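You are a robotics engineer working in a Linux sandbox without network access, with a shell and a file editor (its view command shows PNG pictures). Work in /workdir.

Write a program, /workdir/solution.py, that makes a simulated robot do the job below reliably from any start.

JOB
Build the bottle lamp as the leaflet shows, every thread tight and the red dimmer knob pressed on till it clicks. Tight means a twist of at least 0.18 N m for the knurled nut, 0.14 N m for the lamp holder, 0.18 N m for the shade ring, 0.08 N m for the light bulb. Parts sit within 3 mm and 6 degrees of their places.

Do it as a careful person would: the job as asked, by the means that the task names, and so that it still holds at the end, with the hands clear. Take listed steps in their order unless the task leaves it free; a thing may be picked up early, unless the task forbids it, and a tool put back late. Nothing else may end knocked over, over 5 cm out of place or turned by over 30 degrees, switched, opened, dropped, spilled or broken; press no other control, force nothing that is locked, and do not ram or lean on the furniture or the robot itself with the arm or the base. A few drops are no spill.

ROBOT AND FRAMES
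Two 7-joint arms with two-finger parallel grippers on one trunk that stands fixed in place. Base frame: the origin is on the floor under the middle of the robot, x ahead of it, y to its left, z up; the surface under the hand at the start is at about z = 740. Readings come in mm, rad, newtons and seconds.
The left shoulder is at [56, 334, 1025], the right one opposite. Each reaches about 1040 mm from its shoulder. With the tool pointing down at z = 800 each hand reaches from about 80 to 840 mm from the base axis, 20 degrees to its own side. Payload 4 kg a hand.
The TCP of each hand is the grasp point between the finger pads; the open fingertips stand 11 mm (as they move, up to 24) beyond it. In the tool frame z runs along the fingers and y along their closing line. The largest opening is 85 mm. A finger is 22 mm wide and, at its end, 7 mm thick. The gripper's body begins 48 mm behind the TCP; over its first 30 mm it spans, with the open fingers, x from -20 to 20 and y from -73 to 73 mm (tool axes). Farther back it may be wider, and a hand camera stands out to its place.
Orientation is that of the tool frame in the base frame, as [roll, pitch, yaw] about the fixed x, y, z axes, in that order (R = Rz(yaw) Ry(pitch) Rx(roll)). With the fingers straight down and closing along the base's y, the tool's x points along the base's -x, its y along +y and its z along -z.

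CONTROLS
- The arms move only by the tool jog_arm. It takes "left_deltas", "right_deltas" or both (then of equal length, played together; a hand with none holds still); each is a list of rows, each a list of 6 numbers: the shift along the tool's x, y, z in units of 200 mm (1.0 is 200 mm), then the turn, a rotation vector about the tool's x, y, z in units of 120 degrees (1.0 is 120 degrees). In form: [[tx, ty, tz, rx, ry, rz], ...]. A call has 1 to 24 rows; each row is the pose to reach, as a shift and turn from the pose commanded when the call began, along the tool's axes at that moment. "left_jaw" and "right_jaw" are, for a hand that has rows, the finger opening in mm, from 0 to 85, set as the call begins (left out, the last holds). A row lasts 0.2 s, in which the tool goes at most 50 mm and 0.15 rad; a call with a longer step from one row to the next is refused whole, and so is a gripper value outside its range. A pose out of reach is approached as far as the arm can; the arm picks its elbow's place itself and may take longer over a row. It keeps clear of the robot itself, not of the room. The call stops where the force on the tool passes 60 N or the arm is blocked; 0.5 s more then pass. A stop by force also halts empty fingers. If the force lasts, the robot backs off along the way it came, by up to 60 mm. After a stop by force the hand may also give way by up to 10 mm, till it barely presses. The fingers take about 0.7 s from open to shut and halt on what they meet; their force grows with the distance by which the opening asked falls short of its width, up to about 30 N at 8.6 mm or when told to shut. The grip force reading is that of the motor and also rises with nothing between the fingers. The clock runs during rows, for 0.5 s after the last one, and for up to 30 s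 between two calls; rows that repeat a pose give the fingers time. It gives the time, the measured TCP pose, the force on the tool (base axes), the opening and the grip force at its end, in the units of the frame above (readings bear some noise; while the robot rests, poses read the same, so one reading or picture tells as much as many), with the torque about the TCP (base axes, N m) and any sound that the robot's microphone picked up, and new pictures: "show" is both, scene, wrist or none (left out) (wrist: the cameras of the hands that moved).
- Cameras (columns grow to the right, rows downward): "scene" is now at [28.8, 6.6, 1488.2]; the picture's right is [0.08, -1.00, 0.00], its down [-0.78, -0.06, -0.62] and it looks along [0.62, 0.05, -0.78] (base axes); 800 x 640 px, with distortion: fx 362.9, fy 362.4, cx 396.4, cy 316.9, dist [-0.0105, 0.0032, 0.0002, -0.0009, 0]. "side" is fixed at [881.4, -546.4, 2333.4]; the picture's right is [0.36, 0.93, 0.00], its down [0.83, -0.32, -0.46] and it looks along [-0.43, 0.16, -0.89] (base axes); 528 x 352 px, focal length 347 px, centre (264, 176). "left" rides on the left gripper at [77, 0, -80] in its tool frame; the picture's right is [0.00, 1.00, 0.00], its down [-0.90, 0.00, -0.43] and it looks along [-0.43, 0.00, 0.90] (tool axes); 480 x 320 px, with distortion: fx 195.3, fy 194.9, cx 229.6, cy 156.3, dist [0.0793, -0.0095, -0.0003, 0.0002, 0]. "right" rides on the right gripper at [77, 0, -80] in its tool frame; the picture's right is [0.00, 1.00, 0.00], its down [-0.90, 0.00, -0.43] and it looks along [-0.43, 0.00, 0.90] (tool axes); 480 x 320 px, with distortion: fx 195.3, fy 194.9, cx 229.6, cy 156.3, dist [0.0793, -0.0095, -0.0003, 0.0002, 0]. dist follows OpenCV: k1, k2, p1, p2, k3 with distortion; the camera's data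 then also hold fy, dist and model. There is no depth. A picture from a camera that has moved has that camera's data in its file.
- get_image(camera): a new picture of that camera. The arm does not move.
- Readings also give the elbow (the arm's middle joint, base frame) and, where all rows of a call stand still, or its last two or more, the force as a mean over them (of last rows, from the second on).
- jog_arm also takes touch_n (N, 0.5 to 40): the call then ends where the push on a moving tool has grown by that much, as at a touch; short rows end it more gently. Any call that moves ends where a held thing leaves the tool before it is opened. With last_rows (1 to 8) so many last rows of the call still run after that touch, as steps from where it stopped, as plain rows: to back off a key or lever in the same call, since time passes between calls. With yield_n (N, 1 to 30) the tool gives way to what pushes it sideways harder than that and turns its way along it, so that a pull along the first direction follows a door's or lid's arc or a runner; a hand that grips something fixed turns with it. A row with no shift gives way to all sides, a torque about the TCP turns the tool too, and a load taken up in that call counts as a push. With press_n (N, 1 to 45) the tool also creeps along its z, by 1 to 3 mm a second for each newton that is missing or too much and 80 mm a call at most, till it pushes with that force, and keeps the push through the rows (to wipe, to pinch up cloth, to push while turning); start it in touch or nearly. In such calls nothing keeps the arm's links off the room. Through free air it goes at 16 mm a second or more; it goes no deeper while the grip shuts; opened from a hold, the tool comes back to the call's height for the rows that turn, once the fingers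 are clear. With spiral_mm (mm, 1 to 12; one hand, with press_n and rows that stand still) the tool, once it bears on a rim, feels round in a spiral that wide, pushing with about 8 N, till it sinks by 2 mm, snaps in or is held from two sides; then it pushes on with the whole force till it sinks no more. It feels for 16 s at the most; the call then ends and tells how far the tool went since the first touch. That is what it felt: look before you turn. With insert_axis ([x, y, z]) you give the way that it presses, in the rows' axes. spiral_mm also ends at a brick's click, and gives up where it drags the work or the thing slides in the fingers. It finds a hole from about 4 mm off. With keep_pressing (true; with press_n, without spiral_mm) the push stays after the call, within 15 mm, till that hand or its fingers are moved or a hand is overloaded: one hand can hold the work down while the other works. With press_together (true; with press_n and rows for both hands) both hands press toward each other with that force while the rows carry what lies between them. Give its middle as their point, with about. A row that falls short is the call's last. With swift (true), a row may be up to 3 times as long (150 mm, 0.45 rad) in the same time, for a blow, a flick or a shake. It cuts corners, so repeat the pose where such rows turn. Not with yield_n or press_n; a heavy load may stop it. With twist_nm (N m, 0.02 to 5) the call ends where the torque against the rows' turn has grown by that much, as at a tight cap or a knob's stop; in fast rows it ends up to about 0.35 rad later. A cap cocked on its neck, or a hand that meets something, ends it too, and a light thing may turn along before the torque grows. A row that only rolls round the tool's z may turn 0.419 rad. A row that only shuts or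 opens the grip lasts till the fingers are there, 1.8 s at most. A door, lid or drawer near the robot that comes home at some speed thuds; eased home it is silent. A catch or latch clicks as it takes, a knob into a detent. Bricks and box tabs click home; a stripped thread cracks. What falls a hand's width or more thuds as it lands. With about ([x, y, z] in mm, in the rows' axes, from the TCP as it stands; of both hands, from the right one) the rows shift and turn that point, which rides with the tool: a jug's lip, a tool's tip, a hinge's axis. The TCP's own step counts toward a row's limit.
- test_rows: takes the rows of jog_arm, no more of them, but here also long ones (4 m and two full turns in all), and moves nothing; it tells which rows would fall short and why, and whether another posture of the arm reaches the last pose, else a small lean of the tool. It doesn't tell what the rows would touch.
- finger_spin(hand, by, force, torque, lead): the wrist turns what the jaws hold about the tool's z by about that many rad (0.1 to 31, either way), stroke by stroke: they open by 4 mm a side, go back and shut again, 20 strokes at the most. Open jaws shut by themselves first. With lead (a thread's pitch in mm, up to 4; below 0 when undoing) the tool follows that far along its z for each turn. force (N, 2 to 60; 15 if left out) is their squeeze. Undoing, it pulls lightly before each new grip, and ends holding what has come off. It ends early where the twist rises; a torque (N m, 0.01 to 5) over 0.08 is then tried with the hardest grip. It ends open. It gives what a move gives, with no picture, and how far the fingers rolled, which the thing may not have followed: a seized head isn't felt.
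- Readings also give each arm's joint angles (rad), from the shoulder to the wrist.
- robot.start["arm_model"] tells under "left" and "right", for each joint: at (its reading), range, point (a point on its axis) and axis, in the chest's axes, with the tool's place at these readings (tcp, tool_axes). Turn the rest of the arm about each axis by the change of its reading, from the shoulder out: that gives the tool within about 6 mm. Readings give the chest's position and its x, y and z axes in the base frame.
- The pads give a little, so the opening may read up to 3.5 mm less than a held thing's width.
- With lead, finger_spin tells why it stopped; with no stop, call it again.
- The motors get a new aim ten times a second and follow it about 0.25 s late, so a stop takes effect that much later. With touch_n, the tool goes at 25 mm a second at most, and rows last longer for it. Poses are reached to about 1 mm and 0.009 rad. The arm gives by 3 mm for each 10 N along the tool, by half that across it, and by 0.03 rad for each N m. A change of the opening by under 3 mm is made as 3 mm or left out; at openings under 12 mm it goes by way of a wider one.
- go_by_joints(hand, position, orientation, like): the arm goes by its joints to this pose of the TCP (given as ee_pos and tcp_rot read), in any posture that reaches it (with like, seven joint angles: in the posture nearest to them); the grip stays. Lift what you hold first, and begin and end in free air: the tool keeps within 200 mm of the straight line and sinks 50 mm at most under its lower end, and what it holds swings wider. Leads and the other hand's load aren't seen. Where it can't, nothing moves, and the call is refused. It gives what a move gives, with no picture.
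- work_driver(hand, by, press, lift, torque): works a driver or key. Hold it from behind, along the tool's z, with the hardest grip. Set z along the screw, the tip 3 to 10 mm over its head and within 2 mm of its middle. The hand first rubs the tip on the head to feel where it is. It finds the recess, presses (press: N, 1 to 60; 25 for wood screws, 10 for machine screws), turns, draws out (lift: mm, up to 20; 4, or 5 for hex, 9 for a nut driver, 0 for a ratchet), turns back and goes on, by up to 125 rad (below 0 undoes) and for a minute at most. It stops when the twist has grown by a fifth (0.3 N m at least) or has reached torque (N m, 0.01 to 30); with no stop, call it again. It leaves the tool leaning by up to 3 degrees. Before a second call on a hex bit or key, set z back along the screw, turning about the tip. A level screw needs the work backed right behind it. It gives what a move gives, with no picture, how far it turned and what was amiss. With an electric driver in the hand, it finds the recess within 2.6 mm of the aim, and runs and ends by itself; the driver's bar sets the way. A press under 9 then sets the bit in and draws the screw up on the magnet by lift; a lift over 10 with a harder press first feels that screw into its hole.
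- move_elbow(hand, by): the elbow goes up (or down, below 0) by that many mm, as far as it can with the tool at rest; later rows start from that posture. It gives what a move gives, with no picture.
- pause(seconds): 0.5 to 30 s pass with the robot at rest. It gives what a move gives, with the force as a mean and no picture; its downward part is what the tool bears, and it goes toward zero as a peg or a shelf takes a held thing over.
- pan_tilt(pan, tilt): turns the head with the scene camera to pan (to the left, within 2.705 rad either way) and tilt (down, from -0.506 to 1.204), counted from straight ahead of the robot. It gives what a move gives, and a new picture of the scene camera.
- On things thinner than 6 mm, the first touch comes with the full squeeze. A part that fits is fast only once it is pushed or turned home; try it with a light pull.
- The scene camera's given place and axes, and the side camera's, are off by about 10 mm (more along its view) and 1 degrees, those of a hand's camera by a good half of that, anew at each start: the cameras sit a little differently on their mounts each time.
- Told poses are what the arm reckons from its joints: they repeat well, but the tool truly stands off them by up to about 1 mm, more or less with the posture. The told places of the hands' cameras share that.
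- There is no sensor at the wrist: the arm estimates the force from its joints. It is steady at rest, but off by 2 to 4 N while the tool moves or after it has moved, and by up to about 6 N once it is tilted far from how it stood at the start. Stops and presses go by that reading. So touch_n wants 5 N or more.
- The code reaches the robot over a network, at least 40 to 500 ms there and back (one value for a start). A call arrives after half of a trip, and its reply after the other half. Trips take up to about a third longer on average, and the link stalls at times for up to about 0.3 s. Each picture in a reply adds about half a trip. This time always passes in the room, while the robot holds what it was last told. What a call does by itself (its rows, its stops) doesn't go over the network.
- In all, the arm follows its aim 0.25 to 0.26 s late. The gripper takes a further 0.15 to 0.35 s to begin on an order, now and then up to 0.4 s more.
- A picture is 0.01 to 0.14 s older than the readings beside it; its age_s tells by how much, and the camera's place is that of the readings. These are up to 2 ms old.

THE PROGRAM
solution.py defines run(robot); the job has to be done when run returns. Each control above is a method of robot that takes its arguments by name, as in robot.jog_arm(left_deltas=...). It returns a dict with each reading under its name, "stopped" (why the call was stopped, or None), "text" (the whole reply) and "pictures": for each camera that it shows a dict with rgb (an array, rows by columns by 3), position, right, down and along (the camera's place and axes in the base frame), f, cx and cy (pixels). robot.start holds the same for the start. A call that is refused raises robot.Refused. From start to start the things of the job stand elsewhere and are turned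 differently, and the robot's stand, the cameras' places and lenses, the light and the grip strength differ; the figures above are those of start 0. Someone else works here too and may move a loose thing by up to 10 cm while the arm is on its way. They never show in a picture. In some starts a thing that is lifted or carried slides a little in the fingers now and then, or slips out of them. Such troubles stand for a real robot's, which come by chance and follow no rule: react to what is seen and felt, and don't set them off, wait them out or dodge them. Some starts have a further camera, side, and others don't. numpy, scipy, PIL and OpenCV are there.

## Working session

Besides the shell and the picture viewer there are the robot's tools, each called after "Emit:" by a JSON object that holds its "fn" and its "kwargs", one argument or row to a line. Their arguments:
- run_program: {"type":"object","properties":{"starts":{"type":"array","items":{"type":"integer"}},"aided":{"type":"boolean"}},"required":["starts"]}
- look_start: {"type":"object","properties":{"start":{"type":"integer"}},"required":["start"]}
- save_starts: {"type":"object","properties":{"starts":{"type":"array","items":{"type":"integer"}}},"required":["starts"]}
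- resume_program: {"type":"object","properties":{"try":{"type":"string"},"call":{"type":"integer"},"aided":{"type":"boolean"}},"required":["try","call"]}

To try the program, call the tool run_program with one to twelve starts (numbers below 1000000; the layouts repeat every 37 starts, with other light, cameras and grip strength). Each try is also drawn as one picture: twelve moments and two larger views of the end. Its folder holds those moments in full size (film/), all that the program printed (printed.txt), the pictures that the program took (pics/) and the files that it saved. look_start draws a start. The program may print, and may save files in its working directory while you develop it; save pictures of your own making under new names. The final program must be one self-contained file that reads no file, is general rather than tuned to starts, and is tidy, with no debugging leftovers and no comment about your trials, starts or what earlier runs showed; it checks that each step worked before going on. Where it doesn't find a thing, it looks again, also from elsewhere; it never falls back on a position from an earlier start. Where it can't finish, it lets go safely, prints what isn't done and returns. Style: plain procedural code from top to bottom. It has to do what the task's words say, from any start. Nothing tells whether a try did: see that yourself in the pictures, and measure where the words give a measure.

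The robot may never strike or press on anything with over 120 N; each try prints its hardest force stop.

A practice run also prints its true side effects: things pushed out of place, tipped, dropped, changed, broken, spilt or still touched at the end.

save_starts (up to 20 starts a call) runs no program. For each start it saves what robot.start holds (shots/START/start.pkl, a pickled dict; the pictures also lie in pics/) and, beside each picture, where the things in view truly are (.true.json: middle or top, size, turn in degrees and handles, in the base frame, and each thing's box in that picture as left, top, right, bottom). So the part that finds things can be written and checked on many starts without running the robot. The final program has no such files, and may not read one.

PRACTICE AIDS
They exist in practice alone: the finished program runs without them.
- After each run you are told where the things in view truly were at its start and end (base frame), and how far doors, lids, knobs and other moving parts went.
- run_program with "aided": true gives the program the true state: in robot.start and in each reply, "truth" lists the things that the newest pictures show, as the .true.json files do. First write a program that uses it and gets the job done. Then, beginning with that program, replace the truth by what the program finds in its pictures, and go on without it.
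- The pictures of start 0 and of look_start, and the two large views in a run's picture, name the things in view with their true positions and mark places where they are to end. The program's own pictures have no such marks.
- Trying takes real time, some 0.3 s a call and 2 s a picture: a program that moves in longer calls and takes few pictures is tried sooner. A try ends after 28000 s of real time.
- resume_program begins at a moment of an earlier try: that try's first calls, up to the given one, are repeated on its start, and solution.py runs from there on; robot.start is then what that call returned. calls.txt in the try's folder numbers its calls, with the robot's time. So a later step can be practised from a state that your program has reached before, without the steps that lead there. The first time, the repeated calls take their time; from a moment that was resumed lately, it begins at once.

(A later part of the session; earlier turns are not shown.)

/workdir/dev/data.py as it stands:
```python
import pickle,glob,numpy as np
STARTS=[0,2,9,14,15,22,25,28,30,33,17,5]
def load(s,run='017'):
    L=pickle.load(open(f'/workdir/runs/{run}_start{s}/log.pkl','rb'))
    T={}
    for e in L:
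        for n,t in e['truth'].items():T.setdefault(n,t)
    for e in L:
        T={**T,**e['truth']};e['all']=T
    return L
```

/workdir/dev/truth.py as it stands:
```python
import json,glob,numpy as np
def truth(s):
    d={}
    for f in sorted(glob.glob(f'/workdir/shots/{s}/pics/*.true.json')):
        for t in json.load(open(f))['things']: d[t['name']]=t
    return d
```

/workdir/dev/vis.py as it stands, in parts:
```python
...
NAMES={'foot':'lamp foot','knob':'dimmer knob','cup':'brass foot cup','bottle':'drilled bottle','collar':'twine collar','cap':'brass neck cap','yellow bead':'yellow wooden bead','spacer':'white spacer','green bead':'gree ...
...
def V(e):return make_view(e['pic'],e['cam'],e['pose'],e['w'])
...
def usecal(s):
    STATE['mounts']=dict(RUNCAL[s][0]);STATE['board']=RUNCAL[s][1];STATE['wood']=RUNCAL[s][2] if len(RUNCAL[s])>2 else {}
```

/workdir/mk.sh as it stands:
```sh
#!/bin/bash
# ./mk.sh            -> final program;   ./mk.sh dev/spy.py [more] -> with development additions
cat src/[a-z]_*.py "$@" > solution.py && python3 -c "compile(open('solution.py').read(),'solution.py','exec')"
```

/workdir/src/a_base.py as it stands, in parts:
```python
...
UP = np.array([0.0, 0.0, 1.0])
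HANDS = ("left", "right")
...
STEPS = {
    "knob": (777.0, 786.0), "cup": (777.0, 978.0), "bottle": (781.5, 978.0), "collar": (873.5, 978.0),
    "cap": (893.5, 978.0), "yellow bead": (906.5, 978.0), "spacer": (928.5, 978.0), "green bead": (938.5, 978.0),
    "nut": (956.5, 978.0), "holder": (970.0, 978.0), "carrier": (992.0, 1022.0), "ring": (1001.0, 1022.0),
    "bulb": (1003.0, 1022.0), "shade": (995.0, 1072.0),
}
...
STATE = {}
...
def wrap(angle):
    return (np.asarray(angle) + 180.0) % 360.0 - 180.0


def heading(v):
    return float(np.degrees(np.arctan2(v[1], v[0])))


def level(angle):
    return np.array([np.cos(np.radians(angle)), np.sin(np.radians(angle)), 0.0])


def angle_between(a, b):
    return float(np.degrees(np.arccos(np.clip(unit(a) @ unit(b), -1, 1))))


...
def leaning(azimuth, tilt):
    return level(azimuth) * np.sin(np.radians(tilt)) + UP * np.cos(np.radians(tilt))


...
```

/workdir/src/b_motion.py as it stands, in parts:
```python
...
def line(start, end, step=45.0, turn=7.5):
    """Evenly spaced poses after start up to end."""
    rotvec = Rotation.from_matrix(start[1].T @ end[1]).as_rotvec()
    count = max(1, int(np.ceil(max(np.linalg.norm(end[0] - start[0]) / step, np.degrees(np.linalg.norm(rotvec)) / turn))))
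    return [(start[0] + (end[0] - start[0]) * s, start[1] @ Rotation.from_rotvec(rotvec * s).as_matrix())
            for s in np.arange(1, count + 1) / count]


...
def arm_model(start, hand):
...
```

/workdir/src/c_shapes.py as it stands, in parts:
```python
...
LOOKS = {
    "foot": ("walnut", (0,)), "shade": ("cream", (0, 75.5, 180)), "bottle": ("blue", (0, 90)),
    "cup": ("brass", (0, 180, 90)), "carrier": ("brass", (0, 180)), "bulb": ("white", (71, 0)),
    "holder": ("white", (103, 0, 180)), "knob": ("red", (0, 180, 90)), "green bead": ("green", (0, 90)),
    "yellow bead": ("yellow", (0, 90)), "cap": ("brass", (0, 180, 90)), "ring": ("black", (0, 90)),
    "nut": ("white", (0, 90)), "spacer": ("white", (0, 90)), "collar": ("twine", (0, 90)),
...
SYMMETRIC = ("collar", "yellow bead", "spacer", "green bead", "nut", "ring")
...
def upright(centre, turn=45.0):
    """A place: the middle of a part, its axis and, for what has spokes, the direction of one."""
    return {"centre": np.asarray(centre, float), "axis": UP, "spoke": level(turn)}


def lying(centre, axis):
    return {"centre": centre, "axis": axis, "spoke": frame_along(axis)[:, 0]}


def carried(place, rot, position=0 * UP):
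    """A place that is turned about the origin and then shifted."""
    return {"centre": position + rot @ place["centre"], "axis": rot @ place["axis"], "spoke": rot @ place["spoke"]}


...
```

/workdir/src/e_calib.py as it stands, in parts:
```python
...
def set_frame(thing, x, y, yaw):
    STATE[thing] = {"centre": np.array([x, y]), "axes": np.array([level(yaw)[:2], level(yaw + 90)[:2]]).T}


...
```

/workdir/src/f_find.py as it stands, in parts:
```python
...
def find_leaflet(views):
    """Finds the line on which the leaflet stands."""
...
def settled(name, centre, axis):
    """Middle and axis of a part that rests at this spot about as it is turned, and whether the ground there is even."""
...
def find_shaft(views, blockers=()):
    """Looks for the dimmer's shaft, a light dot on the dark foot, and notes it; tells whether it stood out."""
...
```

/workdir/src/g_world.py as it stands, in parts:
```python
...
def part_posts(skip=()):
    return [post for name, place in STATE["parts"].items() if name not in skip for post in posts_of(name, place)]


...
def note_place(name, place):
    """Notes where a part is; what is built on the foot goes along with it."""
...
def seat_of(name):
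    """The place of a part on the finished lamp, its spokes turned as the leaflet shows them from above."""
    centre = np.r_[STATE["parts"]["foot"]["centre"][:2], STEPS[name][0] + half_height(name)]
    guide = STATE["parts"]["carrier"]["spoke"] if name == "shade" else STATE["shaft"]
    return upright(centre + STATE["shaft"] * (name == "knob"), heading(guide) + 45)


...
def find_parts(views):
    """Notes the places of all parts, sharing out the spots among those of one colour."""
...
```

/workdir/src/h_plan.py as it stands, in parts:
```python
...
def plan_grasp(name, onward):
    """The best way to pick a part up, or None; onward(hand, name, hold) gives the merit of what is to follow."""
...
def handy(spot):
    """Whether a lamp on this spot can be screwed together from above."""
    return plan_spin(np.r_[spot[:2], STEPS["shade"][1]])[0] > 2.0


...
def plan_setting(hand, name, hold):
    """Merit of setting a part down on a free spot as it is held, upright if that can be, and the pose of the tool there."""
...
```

View /workdir/start0/pics/000_scene.png

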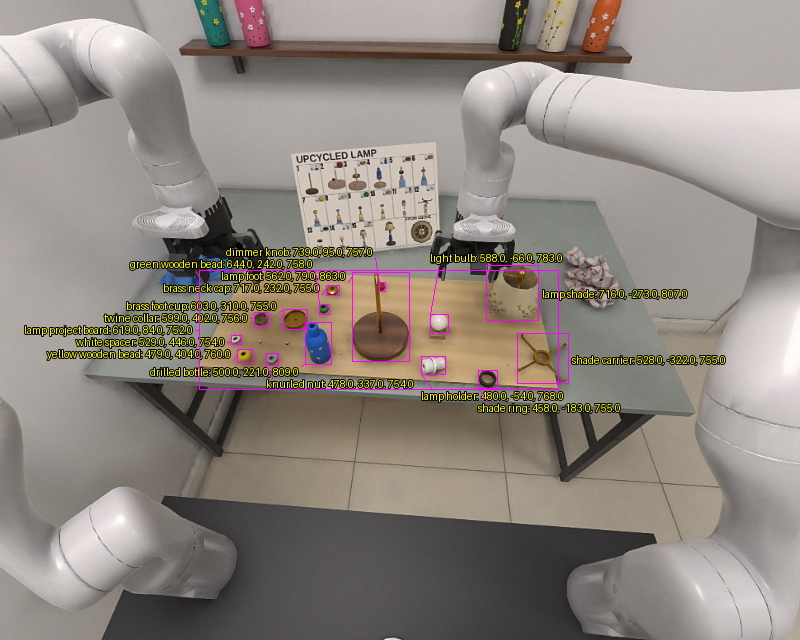

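```bash
cd /workdir && ls tmp | head -100; ls pics | head; ls runs | tail -20; python3 -c "
import sys;sys.path.insert(0,'dev')
from truth import truth
for k,v in truth(0).items():print(v)
"
```

```text
a.png
b.png
cal0.py
cal1.pkl
cal1.py
cal2.py
cal3.py
col.pkl
col.py
det.py
f.py
f2.py
lay.py
leaf.py
loops_override.py
o1
o2
ov.py
parts0.pkl
parts14.pkl
parts15.pkl
parts17.pkl
parts2.pkl
parts22.pkl
parts25.pkl
parts28.pkl
parts30.pkl
parts33.pkl
parts5.pkl
parts9.pkl
prof.py
refcal.pkl
refcal2.pkl
refcal_cam.pkl
refcal_tool.pkl
runcal.pkl
runcal.py
t.py
t2.py
011_start1
012_start1
013_start1
014_start1
015_start1
016_start18
016_start22
016_start29
017_start0
017_start14
017_start15
017_start17
017_start2
017_start22
017_start25
017_start28
017_start30
017_start33
017_start5
017_start9
{'name': 'lamp foot', 'centre': [562.0, 79.0, 863.0], 'size': [144.0, 144.0, 229.0], 'yaw': 94.0, 'tilt': 0, 'foot_top_z': [749.0, 978.0], 'box': [350, 214, 382, 247]}
{'name': 'brass foot cup', 'centre': [603.0, 310.0, 755.0], 'size': [60.0, 60.0, 13.0], 'yaw': 179.0, 'tilt': 0, 'foot_top_z': [749.0, 762.0], 'box': [406, 216, 419, 229]}
{'name': 'drilled bottle', 'centre': [500.0, 221.0, 809.0], 'size': [52.0, 52.0, 120.0], 'yaw': 153.0, 'tilt': 0, 'foot_top_z': [749.0, 869.0], 'box': [380, 198, 395, 216]}
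{'name': 'twine collar', 'centre': [599.0, 402.0, 756.0], 'size': [37.0, 37.0, 14.0], 'yaw': 159.0, 'tilt': 0, 'foot_top_z': [749.0, 763.0], 'box': [424, 211, 433, 219]}
{'name': 'brass neck cap', 'centre': [717.0, 232.0, 755.0], 'size': [34.0, 34.0, 13.0], 'yaw': 148.0, 'tilt': 0, 'foot_top_z': [749.0, 762.0], 'box': [407, 247, 415, 254]}
{'name': 'yellow wooden bead', 'centre': [479.0, 404.0, 760.0], 'size': [32.0, 30.0, 22.0], 'yaw': 124.0, 'tilt': 0, 'foot_top_z': [749.0, 771.0], 'box': [412, 190, 419, 197]}
{'name': 'white spacer', 'centre': [529.0, 446.0, 754.0], 'size': [22.0, 21.0, 10.0], 'yaw': -73.0, 'tilt': 0, 'foot_top_z': [749.0, 759.0]}
{'name': 'green wooden bead', 'centre': [644.0, 242.0, 758.0], 'size': [27.0, 26.0, 18.0], 'yaw': -87.0, 'tilt': 0, 'foot_top_z': [749.0, 767.0]}
{'name': 'shade carrier', 'centre': [528.0, -322.0, 755.0], 'size': [115.0, 115.0, 13.0], 'yaw': -102.0, 'tilt': 0, 'foot_top_z': [749.0, 762.0], 'box': [270, 242, 299, 270]}
{'name': 'lamp shade', 'centre': [716.0, -273.0, 807.0], 'size': [140.0, 140.0, 116.0], 'yaw': 76.0, 'tilt': 0, 'foot_top_z': [749.0, 865.0], 'box': [295, 276, 327, 309]}
{'name': 'knurled nut', 'centre': [478.0, 337.0, 754.0], 'size': [27.0, 26.0, 11.0], 'yaw': -162.0, 'tilt': 0, 'foot_top_z': [749.0, 760.0]}
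{'name': 'lamp holder', 'centre': [480.0, -54.0, 768.0], 'size': [42.0, 42.0, 52.0], 'yaw': -66.0, 'tilt': 104, 'foot_top_z': [742.0, 795.0], 'box': [327, 221, 338, 231]}
{'name': 'shade ring', 'centre': [458.0, -183.0, 755.0], 'size': [40.0, 40.0, 12.0], 'yaw': 73.0, 'tilt': 0, 'foot_top_z': [749.0, 761.0], 'box': [301, 227, 310, 236]}
{'name': 'light bulb', 'centre': [588.0, -66.0, 783.0], 'size': [42.0, 42.0, 69.0], 'yaw': -90.0, 'tilt': 0, 'foot_top_z': [749.0, 818.0], 'box': [337, 241, 347, 250]}
{'name': 'dimmer knob', 'centre': [739.0, 95.0, 757.0], 'size': [21.0, 21.0, 16.0], 'yaw': -136.0, 'tilt': 0, 'foot_top_z': [749.0, 764.0]}
{'name': 'lamp project board', 'centre': [619.0, 84.0, 752.0], 'size': [860.0, 340.0, 25.0], 'yaw': -90.0, 'tilt': 0, 'foot_top_z': [740.0, 765.0], 'box': [273, 183, 472, 315]}
```

```bash
cd /workdir && cat >> dev/vis.py <<'EOF'
def fresh(s=0):
    st=pickle.load(open(f'/workdir/shots/{s%37}/start.pkl','rb'))
    STATE.update({"reply":st,"arms": {hand: arm_model(st, hand) for hand in HANDS},"aim": {}, "parked": dict.fromkeys(HANDS, False), "held": {}, "clicked": False,
                  "pictures": {}, "parts": {}, "built": [], "fallen": set(), "lost at": {},
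                  "surveyed": True, "lamp unsure": False, "setbacks": 0, "random": np.random.default_rng(1)})
def perr(n,pl,T):
    t=T.get(NAMES[n])
    if t is None:return '?'
    c=np.array(t['centre'],float)
    if n=='carrier':c[2]-=2.2
    tilt=angle_between(pl['axis'],UP)
    dt=min(tilt,180-tilt)-min(t['tilt'],180-t['tilt']) if n in SYMMETRIC else tilt-t['tilt']
    d=pl['centre']-c
    return ' !%s %.0f'%(d.round(1),dt) if np.hypot(*d[:2])>2 or abs(d[2])>2.5 or abs(dt)>4 else ''
EOF
cat > tmp/det.py <<'EOF'
exec(open('/workdir/dev/vis.py').read())
for s in (list(map(int,sys.argv[1:])) or STARTS):
    L=load(s);fresh(s);usecal(s);E=[e for e in L if e['tag']=='survey'];vs=[V(e) for e in E]
    t0=time.time();find_leaflet(vs);find_parts(vs);line=[]
    for n in LOOKS:
        p=STATE['parts'].get(n)
        line.append('%s NONE'%n if p is None else '%s %.2f'%(n[:4],p['score'])+perr(n,p,E[-1]['all']))
    ok=find_shaft(vs,part_posts(['foot']))
    print(s,len(vs),'%.0fs'%(time.time()-t0),' | '.join(line),'shaft',ok,ok and (np.linalg.norm(STATE['shaft']).round(1),round(heading(STATE['shaft']))),wrap(E[-1]['all']['lamp foot']['yaw']-90),flush=True)
    pickle.dump((STATE['parts'],STATE['leaflet'],STATE.get('shaft')),open('/workdir/tmp/parts%d.pkl'%s,'wb'))
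EOF
export OMP_NUM_THREADS=1 OPENBLAS_NUM_THREADS=1; python3 tmp/det.py 0 2 9 14 15 22 > tmp/o1 2>&1 & python3 tmp/det.py 25 28 30 33 17 5 > tmp/o2 2>&1; wait; cat tmp/o1 tmp/o2
```

```text
0 8 33s foot 0.87 | shad 0.41 ![-2.2  0.5  0. ] 0 | bott 0.85 | cup 0.74 ![1.1 1.7 0.4] 0 | carr 0.72 | bulb 0.82 ![1.  3.1 0. ] 9 | hold 0.72 | knob 0.74 ![-1.6  1.7  2.4] 90 | gree 0.80 | yell 0.82 ![1.1 1.8 0. ] 0 | cap 0.73 | ring 0.53 | nut 0.66 | spac 0.64 ![0.9 1.8 0. ] 0 | coll 0.55 ![ 1.3  1.8 -0.3] 0 shaft True (np.float64(52.6), 3) 4.0
2 8 29s foot 0.86 | shad 0.37 ![ 2.6 -2.2  2. ] -6 | bott 0.77 | cup 0.61 | carr 0.65 | bulb 0.68 | hold 0.81 | knob 0.76 | gree 0.74 | yell 0.76 | cap 0.49 | ring 0.31 ![ 0.3  0.5 -8.1] -26 | nut 0.57 | spac 0.61 ![0.  1.4 2.5] 9 | coll 0.52 ![ 2.2  0.5 -0.3] 0 shaft True (np.float64(53.2), -78) -78.0
9 8 32s foot 0.88 | shad 0.40 | bott 0.71 ![1.3 1.8 0. ] 0 | cup 0.66 | carr 0.48 | bulb 0.78 | hold 0.43 ![-2.7  3.  -1.6] 21 | knob 0.80 | gree 0.87 | yell 0.67 | cap 0.58 | ring 0.66 | nut 0.56 | spac 0.60 | coll 0.49 shaft True (np.float64(51.9), 99) 99.0
14 8 32s foot 0.79 | shad 0.20 ![-36.8  19.2  26.6] 70 | bott 0.79 | cup 0.71 | carr 0.68 ![0.8 1.9 0.6] 0 | bulb 0.79 ![1.2 2.  0.4] 9 | hold 0.70 | knob 0.79 | gree 0.76 | yell 0.83 | cap 0.64 | ring 0.55 | nut 0.60 | spac 0.67 | coll 0.58 shaft True (np.float64(52.8), -5) -5.0
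15 8 30s foot 0.92 | shad 0.19 ![-10.4   3.9   0. ] 0 | bott 0.70 | cup 0.67 | carr 0.72 | bulb 0.65 ![24.8  1.3 -6.1] -28 | hold 0.78 | knob 0.84 | gree 0.79 | yell 0.76 | cap 0.66 | ring 0.55 | nut 0.63 | spac 0.59 | coll 0.55 shaft True (np.float64(52.2), -120) -120.0
22 8 29s foot 0.83 | shad 0.53 | bott 0.65 | cup 0.64 | carr 0.63 | bulb 0.79 | hold 0.78 | knob 0.80 ![-0.5 -1.5  2.4] 90 | gree 0.69 | yell 0.73 | cap 0.51 | ring 0.40 | nut 0.61 | spac 0.77 ![-2.9  1.1 -1.6] -14 | coll 0.50 shaft True (np.float64(51.3), 86) 85.0
25 8 32s foot 0.89 | shad 0.51 | bott 0.72 | cup 0.67 | carr 0.67 | bulb 0.80 | hold 0.55 | knob 0.82 | gree 0.80 | yell 0.74 | cap 0.57 | ring 0.56 | nut 0.61 | spac 0.59 | coll 0.37 shaft True (np.float64(52.2), -163) -164.0
28 8 31s foot 0.86 | shad 0.46 ![-0.8  0.4 -3.4] 0 | bott 0.75 | cup 0.69 | carr 0.73 | bulb 0.83 | hold 0.51 ![-6.9  0.4 -5.6] -19 | knob 0.83 | gree 0.73 | yell 0.78 | cap 0.54 | ring 0.30 | nut 0.54 | spac 0.78 ![0.1 1.4 0.7] 11 | coll 0.59 shaft True (np.float64(52.6), 6) 5.0
30 8 30s foot 0.87 | shad 0.31 | bott 0.88 | cup 0.64 | carr 0.71 | bulb 0.83 | hold 0.52 ![-4.2  0.3  1. ] -11 | knob 0.90 | gree 0.75 | yell 0.74 | cap 0.56 | ring 0.60 | nut 0.57 | spac 0.58 | coll 0.57 shaft True (np.float64(51.7), -80) -79.0
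33 8 34s foot 0.83 | shad 0.33 | bott 0.68 | cup 0.58 | carr 0.66 | bulb 0.80 | hold 0.61 | knob 0.82 ![0.6 0.2 1.1] 23 | gree 0.64 | yell 0.73 | cap 0.52 | ring 0.36 ![ 0.4 -1.3 -7.1] -24 | nut 0.56 | spac 0.59 | coll 0.51 shaft True (np.float64(51.9), 66) 66.0
17 8 35s foot 0.76 | shad 0.34 | bott 0.76 | cup 0.66 | carr 0.56 | bulb 0.53 ![-9.5  8.4  2.9] 8 | hold 0.66 | knob 0.61 ![-1.1 -0.8  2.4] 90 | gree 0.74 | yell 0.70 | cap 0.68 | ring 0.46 ![0.1 1.2 2.5] 14 | nut 0.56 | spac 0.77 | coll 0.36 ![ 2.4 -0.7 -0.3] 0 shaft True (np.float64(52.2), -159) -159.0
5 8 34s foot 0.75 | shad 0.43 ![ 0.9 -0.7 -4.6] 1 | bott 0.70 | cup 0.59 | carr 0.59 | bulb 0.77 | hold 0.71 | knob 0.72 | gree 0.70 | yell 0.61 | cap 0.55 | ring 0.54 | nut 0.51 | spac 0.65 | coll 0.37 shaft True (np.float64(51.8), 154) 155.0
```

```bash
cd /workdir && cat > tmp/plan.py <<'EOF'
exec(open('/workdir/dev/vis.py').read())
from truth import truth
def tool_angles(rot):
    a,r,p=Rotation.from_matrix(rot@np.diag([1.,-1,-1])).as_euler('ZXY',degrees=True);return np.array([a,-p,r]).round()
def world(s):
    fresh(s);T=truth(s);b=T['lamp project board'];set_frame('board',*b['centre'][:2],b['yaw']+90)
    set_frame('leaflet',b['centre'][0]+250,b['centre'][1]+150,0)
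    if os.path.exists('/workdir/tmp/parts%d.pkl'%s):STATE['leaflet']=pickle.load(open('/workdir/tmp/parts%d.pkl'%s,'rb'))[1]
    rng=np.random.default_rng(s)
    for n in LOOKS:
        t=T.get(NAMES[n])
        if t is None:print('missing',n);continue
        c=np.array(t['centre'],float)
        if t['tilt']==0:
            c=settled(n,c,UP)[0];STATE['parts'][n]=upright(c,t['yaw'])
        else:STATE['parts'][n]=lying(c,leaning(rng.uniform(0,360),t['tilt']))
    STATE['shaft']=52*level(T['lamp foot']['yaw']-90)
    return T
if __name__=='__main__':
  for s in map(int,sys.argv[1:]):
    world(s);line=[];t0=time.time()
    if not handy(STATE['parts']['foot']['centre']):
        g=plan_grasp('foot',plan_setting)
        m,p,r=plan_setting(g['hand'],'foot',g['hold']);c=carried(g['hold'],r,p)
        line.append('FOOT %s %.0f %s %s->%s %s'%(g['hand'][0],g['merit'],tool_angles(g['rot']),STATE['parts']['foot']['centre'][:2],c['centre'].round(),handy(c['centre'])))
        note_place('foot',upright(c['centre']))
    for n in STEPS:
        t1=time.time();g=plan_grasp(n,plan_placing)
        if g is None:line.append(n+' NONE')
        else:
            line.append('%s %s %.0f φ%.0f'%(n[:4],g['hand'][0],g['merit'],np.degrees(np.arctan2(g['hold']['axis'][0],-g['hold']['axis'][2])))+(' %.0fs'%(time.time()-t1) if time.time()-t1>4 else ''))
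        STATE['parts'][n]=seat_of(n);STATE['built'].append(n)
    print(s,'%.0fs'%(time.time()-t0),' | '.join(line),flush=True)
EOF
export OMP_NUM_THREADS=1 OPENBLAS_NUM_THREADS=1; python3 tmp/plan.py 0 1 2 3 4  > tmp/o1 2>&1 & python3 tmp/plan.py 5 6 7 8 9 > tmp/o2 2>&1; wait; cat tmp/o1 tmp/o2
```

```text
0 7s knob l -8 φ30 | cup r -14 φ60 | bott l -4 φ30 | coll l -10 φ30 | cap l -13 φ30 | yell l -1 φ30 | spac l -12 φ0 | gree l -3 φ30 | nut l -9 φ20 | hold l -12 φ70 | carr r -12 φ10 | ring l -9 φ20 | bulb r 0 φ30 | shad r -1 φ30
1 7s knob r -8 φ30 | cup r -14 φ50 | bott l -4 φ30 | coll l -10 φ30 | cap r -13 φ30 | yell l -3 φ30 | spac l -12 φ0 | gree l -3 φ30 | nut l -9 φ20 | hold r -14 φ80 | carr r -12 φ10 | ring l -9 φ20 | bulb l -5 φ40 | shad r -1 φ30
2 7s knob l -8 φ30 | cup r -14 φ50 | bott r -4 φ30 | coll r -10 φ40 | cap r -14 φ40 | yell l -1 φ30 | spac r -13 φ30 | gree l -3 φ30 | nut l -9 φ20 | hold r -19 φ90 | carr r -12 φ10 | ring r -8 φ20 | bulb r -0 φ30 | shad r -1 φ30
3 7s knob r -8 φ30 | cup r -14 φ50 | bott l -4 φ30 | coll l -10 φ30 | cap r -13 φ30 | yell r -2 φ40 | spac l -12 φ0 | gree l -3 φ20 | nut l -9 φ20 | hold r -12 φ70 | carr l -14 φ20 | ring r -8 φ20 | bulb r -9 φ80 | shad r -1 φ30
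4 7s FOOT l -4 [-36.  30.   0.] [630. -23.]->[524.  12. 864.] True | knob l -8 φ30 | cup l -16 φ50 | bott r -4 φ30 | coll r -10 φ30 | cap l -13 φ30 | yell r -1 φ30 | spac l -12 φ0 | gree r -3 φ30 | nut l -9 φ20 | hold r -12 φ70 | carr r -12 φ10 | ring l -8 φ30 | bulb l -5 φ30 | shad r -1 φ30
5 7s FOOT r -4 [25. 30.  0.] [640. -55.]->[553.  27. 864.] True | knob r -16 φ-40 | cup r -14 φ50 | bott r -4 φ30 | coll l -10 φ30 | cap r -13 φ30 | yell r -1 φ30 | spac l -12 φ0 | gree r -3 φ30 | nut l -9 φ20 | hold r -10 φ60 | carr r -13 φ10 | ring r -9 φ20 | bulb r -0 φ30 | shad r -1 φ30
6 7s knob r -8 φ30 | cup l -13 φ60 | bott l -4 φ30 | coll l -10 φ30 | cap l -13 φ30 | yell r -1 φ30 | spac l -12 φ0 | gree l -3 φ30 | nut l -9 φ20 | hold r -10 φ60 | carr r -12 φ10 | ring l -20 φ10 | bulb l -0 φ30 | shad r -1 φ30
7 8s knob l -8 φ30 | cup r -19 φ50 | bott l -4 φ30 | coll l -10 φ30 | cap r -13 φ30 | yell l -1 φ30 | spac l -12 φ0 | gree r -3 φ30 | nut l -9 φ20 | hold l -14 φ80 | carr r -12 φ10 | ring r -11 φ50 | bulb l 0 φ30 | shad r -1 φ30
8 8s knob r -8 φ30 | cup r -14 φ60 | bott l -4 φ30 | coll r -10 φ30 | cap l -13 φ30 | yell r -1 φ30 | spac r -12 φ0 | gree l -3 φ30 | nut r -9 φ20 | hold r -11 φ60 | carr r -12 φ10 | ring l -9 φ20 | bulb l -9 φ40 | shad r -1 φ30
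9 7s knob l -8 φ30 | cup l -12 φ60 | bott l -4 φ30 | coll l -10 φ30 | cap l -13 φ30 | yell r -2 φ40 | spac l -12 φ0 | gree l -3 φ30 | nut l -9 φ20 | hold r -8 φ40 | carr l -12 φ10 | ring r -9 φ20 | bulb l -4 φ70 | shad l -1 φ30
```

```bash
cd /workdir && ./mk.sh dev/spy.py
```

```text
(no output)
```

Emit:
{"fn": "run_program", "kwargs": {
  "starts": [0,9,5],
  "aided": true
}}

```text
start 0: the program ran to its end; ended at 1704 s after 687 calls; force stops 1, the hardest at 60 N; side effects: none; picture: runs/018_start0/film.png
truly, at the start (base frame, mm): lamp foot middle [562.0, 79.0, 863.0], turned 94.0 degrees; brass foot cup middle [603.0, 310.0, 755.0], turned 179.0 degrees; drilled bottle middle [500.0, 221.0, 809.0], turned 153.0 degrees; twine collar middle [599.0, 402.0, 756.0], turned 159.0 degrees; brass neck cap middle [717.0, 232.0, 755.0], turned 148.0 degrees; yellow wooden bead middle [479.0, 404.0, 760.0], turned 124.0 degrees; white spacer middle [529.0, 446.0, 754.0], turned -73.0 degrees; green wooden bead middle [644.0, 242.0, 758.0], turned -87.0 degrees; shade carrier middle [528.0, -322.0, 755.0], turned -102.0 degrees; lamp shade middle [716.0, -273.0, 807.0], turned 76.0 degrees; knurled nut middle [478.0, 337.0, 754.0], turned -162.0 degrees; lamp holder middle [480.0, -54.0, 768.0], turned -66.0 degrees; shade ring middle [458.0, -183.0, 755.0], turned 73.0 degrees; light bulb middle [588.0, -66.0, 783.0], turned -90.0 degrees; dimmer knob middle [739.0, 95.0, 757.0], turned -136.0 degrees; lamp project board middle [619.0, 84.0, 752.0], turned -90.0 degrees
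truly, at the end (base frame, mm): lamp foot middle [577.0, 44.0, 863.0], turned 124.0 degrees; brass foot cup middle [577.0, 44.0, 783.0], turned -8.0 degrees; drilled bottle middle [577.0, 43.0, 842.0], turned -93.0 degrees; twine collar middle [577.0, 43.0, 881.0], turned 87.0 degrees; brass neck cap middle [577.0, 44.0, 900.0], turned -179.0 degrees; yellow wooden bead middle [577.0, 44.0, 918.0], turned -108.0 degrees; white spacer middle [577.0, 44.0, 934.0], turned -97.0 degrees; green wooden bead middle [577.0, 44.0, 948.0], turned -104.0 degrees; shade carrier middle [528.0, -322.0, 755.0], turned -102.0 degrees; lamp shade middle [717.0, -273.0, 807.0], turned 76.0 degrees; knurled nut middle [478.0, 338.0, 754.0], turned -162.0 degrees; lamp holder middle [478.0, -55.0, 768.0], turned -95.0 degrees; shade ring middle [459.0, -182.0, 755.0], turned 73.0 degrees; light bulb middle [589.0, -66.0, 783.0], turned -90.0 degrees; dimmer knob middle [620.0, 73.0, 785.0], turned -61.0 degrees
knob: its shaft is not to be seen
yellow bead: it does not sit right on the lamp
yellow bead: it does not sit right on the lamp
yellow bead: it does not sit right on the lamp
yellow bead: it does not go down to its seat
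spacer: the lamp is not where it was
green bead: it does not sit right on the lamp
green bead: it does not sit right on the lamp
green bead: it does not sit right on the lamp
green bead: it does not sit right on the lamp
green bead: it does not go down to its seat
green bead: it does not go down to its seat
green bead: it does not sit right on the lamp
green bead: it is nowhere to be seen
Not done: green bead, nut, holder, carrier, ring, bulb, shade
robot time 1704, cpu 114

start 9: the program ran to its end; ended at 2063 s after 643 calls; force stops 0; side effects: none; picture: runs/018_start9/film.png
truly, at the start (base frame, mm): lamp foot middle [569.0, 125.0, 863.0], turned -171.0 degrees; brass foot cup middle [578.0, 467.0, 755.0], turned -88.0 degrees; drilled bottle middle [668.0, 333.0, 809.0], turned -13.0 degrees; twine collar middle [585.0, 397.0, 756.0], turned 110.0 degrees; brass neck cap middle [585.0, 341.0, 755.0], turned -90.0 degrees; yellow wooden bead middle [427.0, 369.0, 760.0], turned -127.0 degrees; white spacer middle [673.0, 456.0, 754.0], turned -53.0 degrees; green wooden bead middle [537.0, 539.0, 758.0], turned 8.0 degrees; shade carrier middle [453.0, -160.0, 755.0], turned -72.0 degrees; lamp shade middle [673.0, -202.0, 807.0], turned -66.0 degrees; knurled nut middle [411.0, 427.0, 754.0], turned 82.0 degrees; lamp holder middle [392.0, -42.0, 761.0], turned 41.0 degrees; shade ring middle [421.0, 212.0, 755.0], turned 178.0 degrees; light bulb middle [707.0, 154.0, 765.0], turned 114.0 degrees; dimmer knob middle [719.0, -16.0, 757.0], turned -7.0 degrees; lamp project board middle [572.0, 122.0, 752.0], turned -90.0 degrees
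truly, at the end (base frame, mm): lamp foot middle [568.0, 132.0, 863.0], turned -157.0 degrees; brass foot cup middle [568.0, 133.0, 783.0], turned 70.0 degrees; drilled bottle middle [569.0, 132.0, 842.0], turned 113.0 degrees; twine collar middle [570.0, 132.0, 881.0], turned -95.0 degrees; brass neck cap middle [568.0, 132.0, 900.0], turned 41.0 degrees; yellow wooden bead middle [568.0, 133.0, 918.0], turned -103.0 degrees; white spacer middle [568.0, 132.0, 934.0], turned -134.0 degrees; shade carrier middle [568.0, 132.0, 999.0], turned -79.0 degrees; lamp shade middle [569.0, 132.0, 1053.0], turned 10.0 degrees; lamp holder middle [568.0, 132.0, 996.0], turned 127.0 degrees; light bulb middle [568.0, 132.0, 1037.0], turned 93.0 degrees; dimmer knob middle [548.0, 180.0, 785.0], turned -149.0 degrees
yellow bead: it does not go down to its seat
yellow bead: it does not go down to its seat
yellow bead: it does not sit right on the lamp
yellow bead: it does not go down to its seat
yellow bead: it does not sit right on the lamp
ring: it is not screwed home yet
shade: it is no longer where it was
shade: it is no longer where it was
shade: it is no longer where it was
shade: it is no longer where it was
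shade: it is no longer where it was
shade: it does not sit right on the lamp
shade: it is no longer where it was
The lamp is built.
robot time 2063, cpu 119

start 5: the program ran to its end; ended at 1518 s after 439 calls; force stops 0; side effects: none; picture: runs/018_start5/film.png
truly, at the start (base frame, mm): lamp foot middle [640.0, -55.0, 863.0], turned -115.0 degrees; brass foot cup middle [415.0, 287.0, 755.0], turned -80.0 degrees; drilled bottle middle [553.0, 179.0, 809.0], turned -32.0 degrees; twine collar middle [619.0, 379.0, 756.0], turned -68.0 degrees; brass neck cap middle [456.0, 121.0, 755.0], turned 143.0 degrees; yellow wooden bead middle [402.0, 211.0, 760.0], turned -9.0 degrees; white spacer middle [561.0, 314.0, 754.0], turned 158.0 degrees; green wooden bead middle [657.0, 122.0, 758.0], turned -44.0 degrees; shade carrier middle [433.0, -399.0, 755.0], turned -5.0 degrees; lamp shade middle [710.0, -388.0, 807.0], turned 16.0 degrees; knurled nut middle [662.0, 298.0, 754.0], turned -31.0 degrees; lamp holder middle [440.0, -217.0, 768.0], turned 104.0 degrees; shade ring middle [645.0, -248.0, 755.0], turned 11.0 degrees; light bulb middle [484.0, -94.0, 765.0], turned 108.0 degrees; dimmer knob middle [485.0, -169.0, 757.0], turned -63.0 degrees; lamp project board middle [564.0, -37.0, 752.0], turned -91.0 degrees
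truly, at the end (base frame, mm): lamp foot middle [567.0, 42.0, 863.0], turned -171.0 degrees; brass foot cup middle [568.0, 42.0, 783.0], turned -75.0 degrees; drilled bottle middle [568.0, 42.0, 842.0], turned 73.0 degrees; twine collar middle [568.0, 42.0, 881.0], turned 133.0 degrees; brass neck cap middle [567.0, 42.0, 900.0], turned -147.0 degrees; yellow wooden bead middle [567.0, 42.0, 918.0], turned 6.0 degrees; white spacer middle [567.0, 42.0, 934.0], turned 57.0 degrees; green wooden bead middle [567.0, 42.0, 948.0], turned -18.0 degrees; shade carrier middle [568.0, 42.0, 999.0], turned -94.0 degrees; lamp shade middle [567.0, 40.0, 1053.0], turned 3.0 degrees; knurled nut middle [567.0, 42.0, 962.0], turned -163.0 degrees; lamp holder middle [567.0, 42.0, 996.0], turned 155.0 degrees; shade ring middle [567.0, 42.0, 1007.0], turned 177.0 degrees; light bulb middle [567.0, 42.0, 1037.0], turned -100.0 degrees; dimmer knob middle [560.0, 93.0, 786.0], turned 157.0 degrees
cap: it is no longer where it was
carrier: it does not sit right on the lamp
bulb: no clear way for the left hand
The lamp is built.
robot time 1518, cpu 87
```

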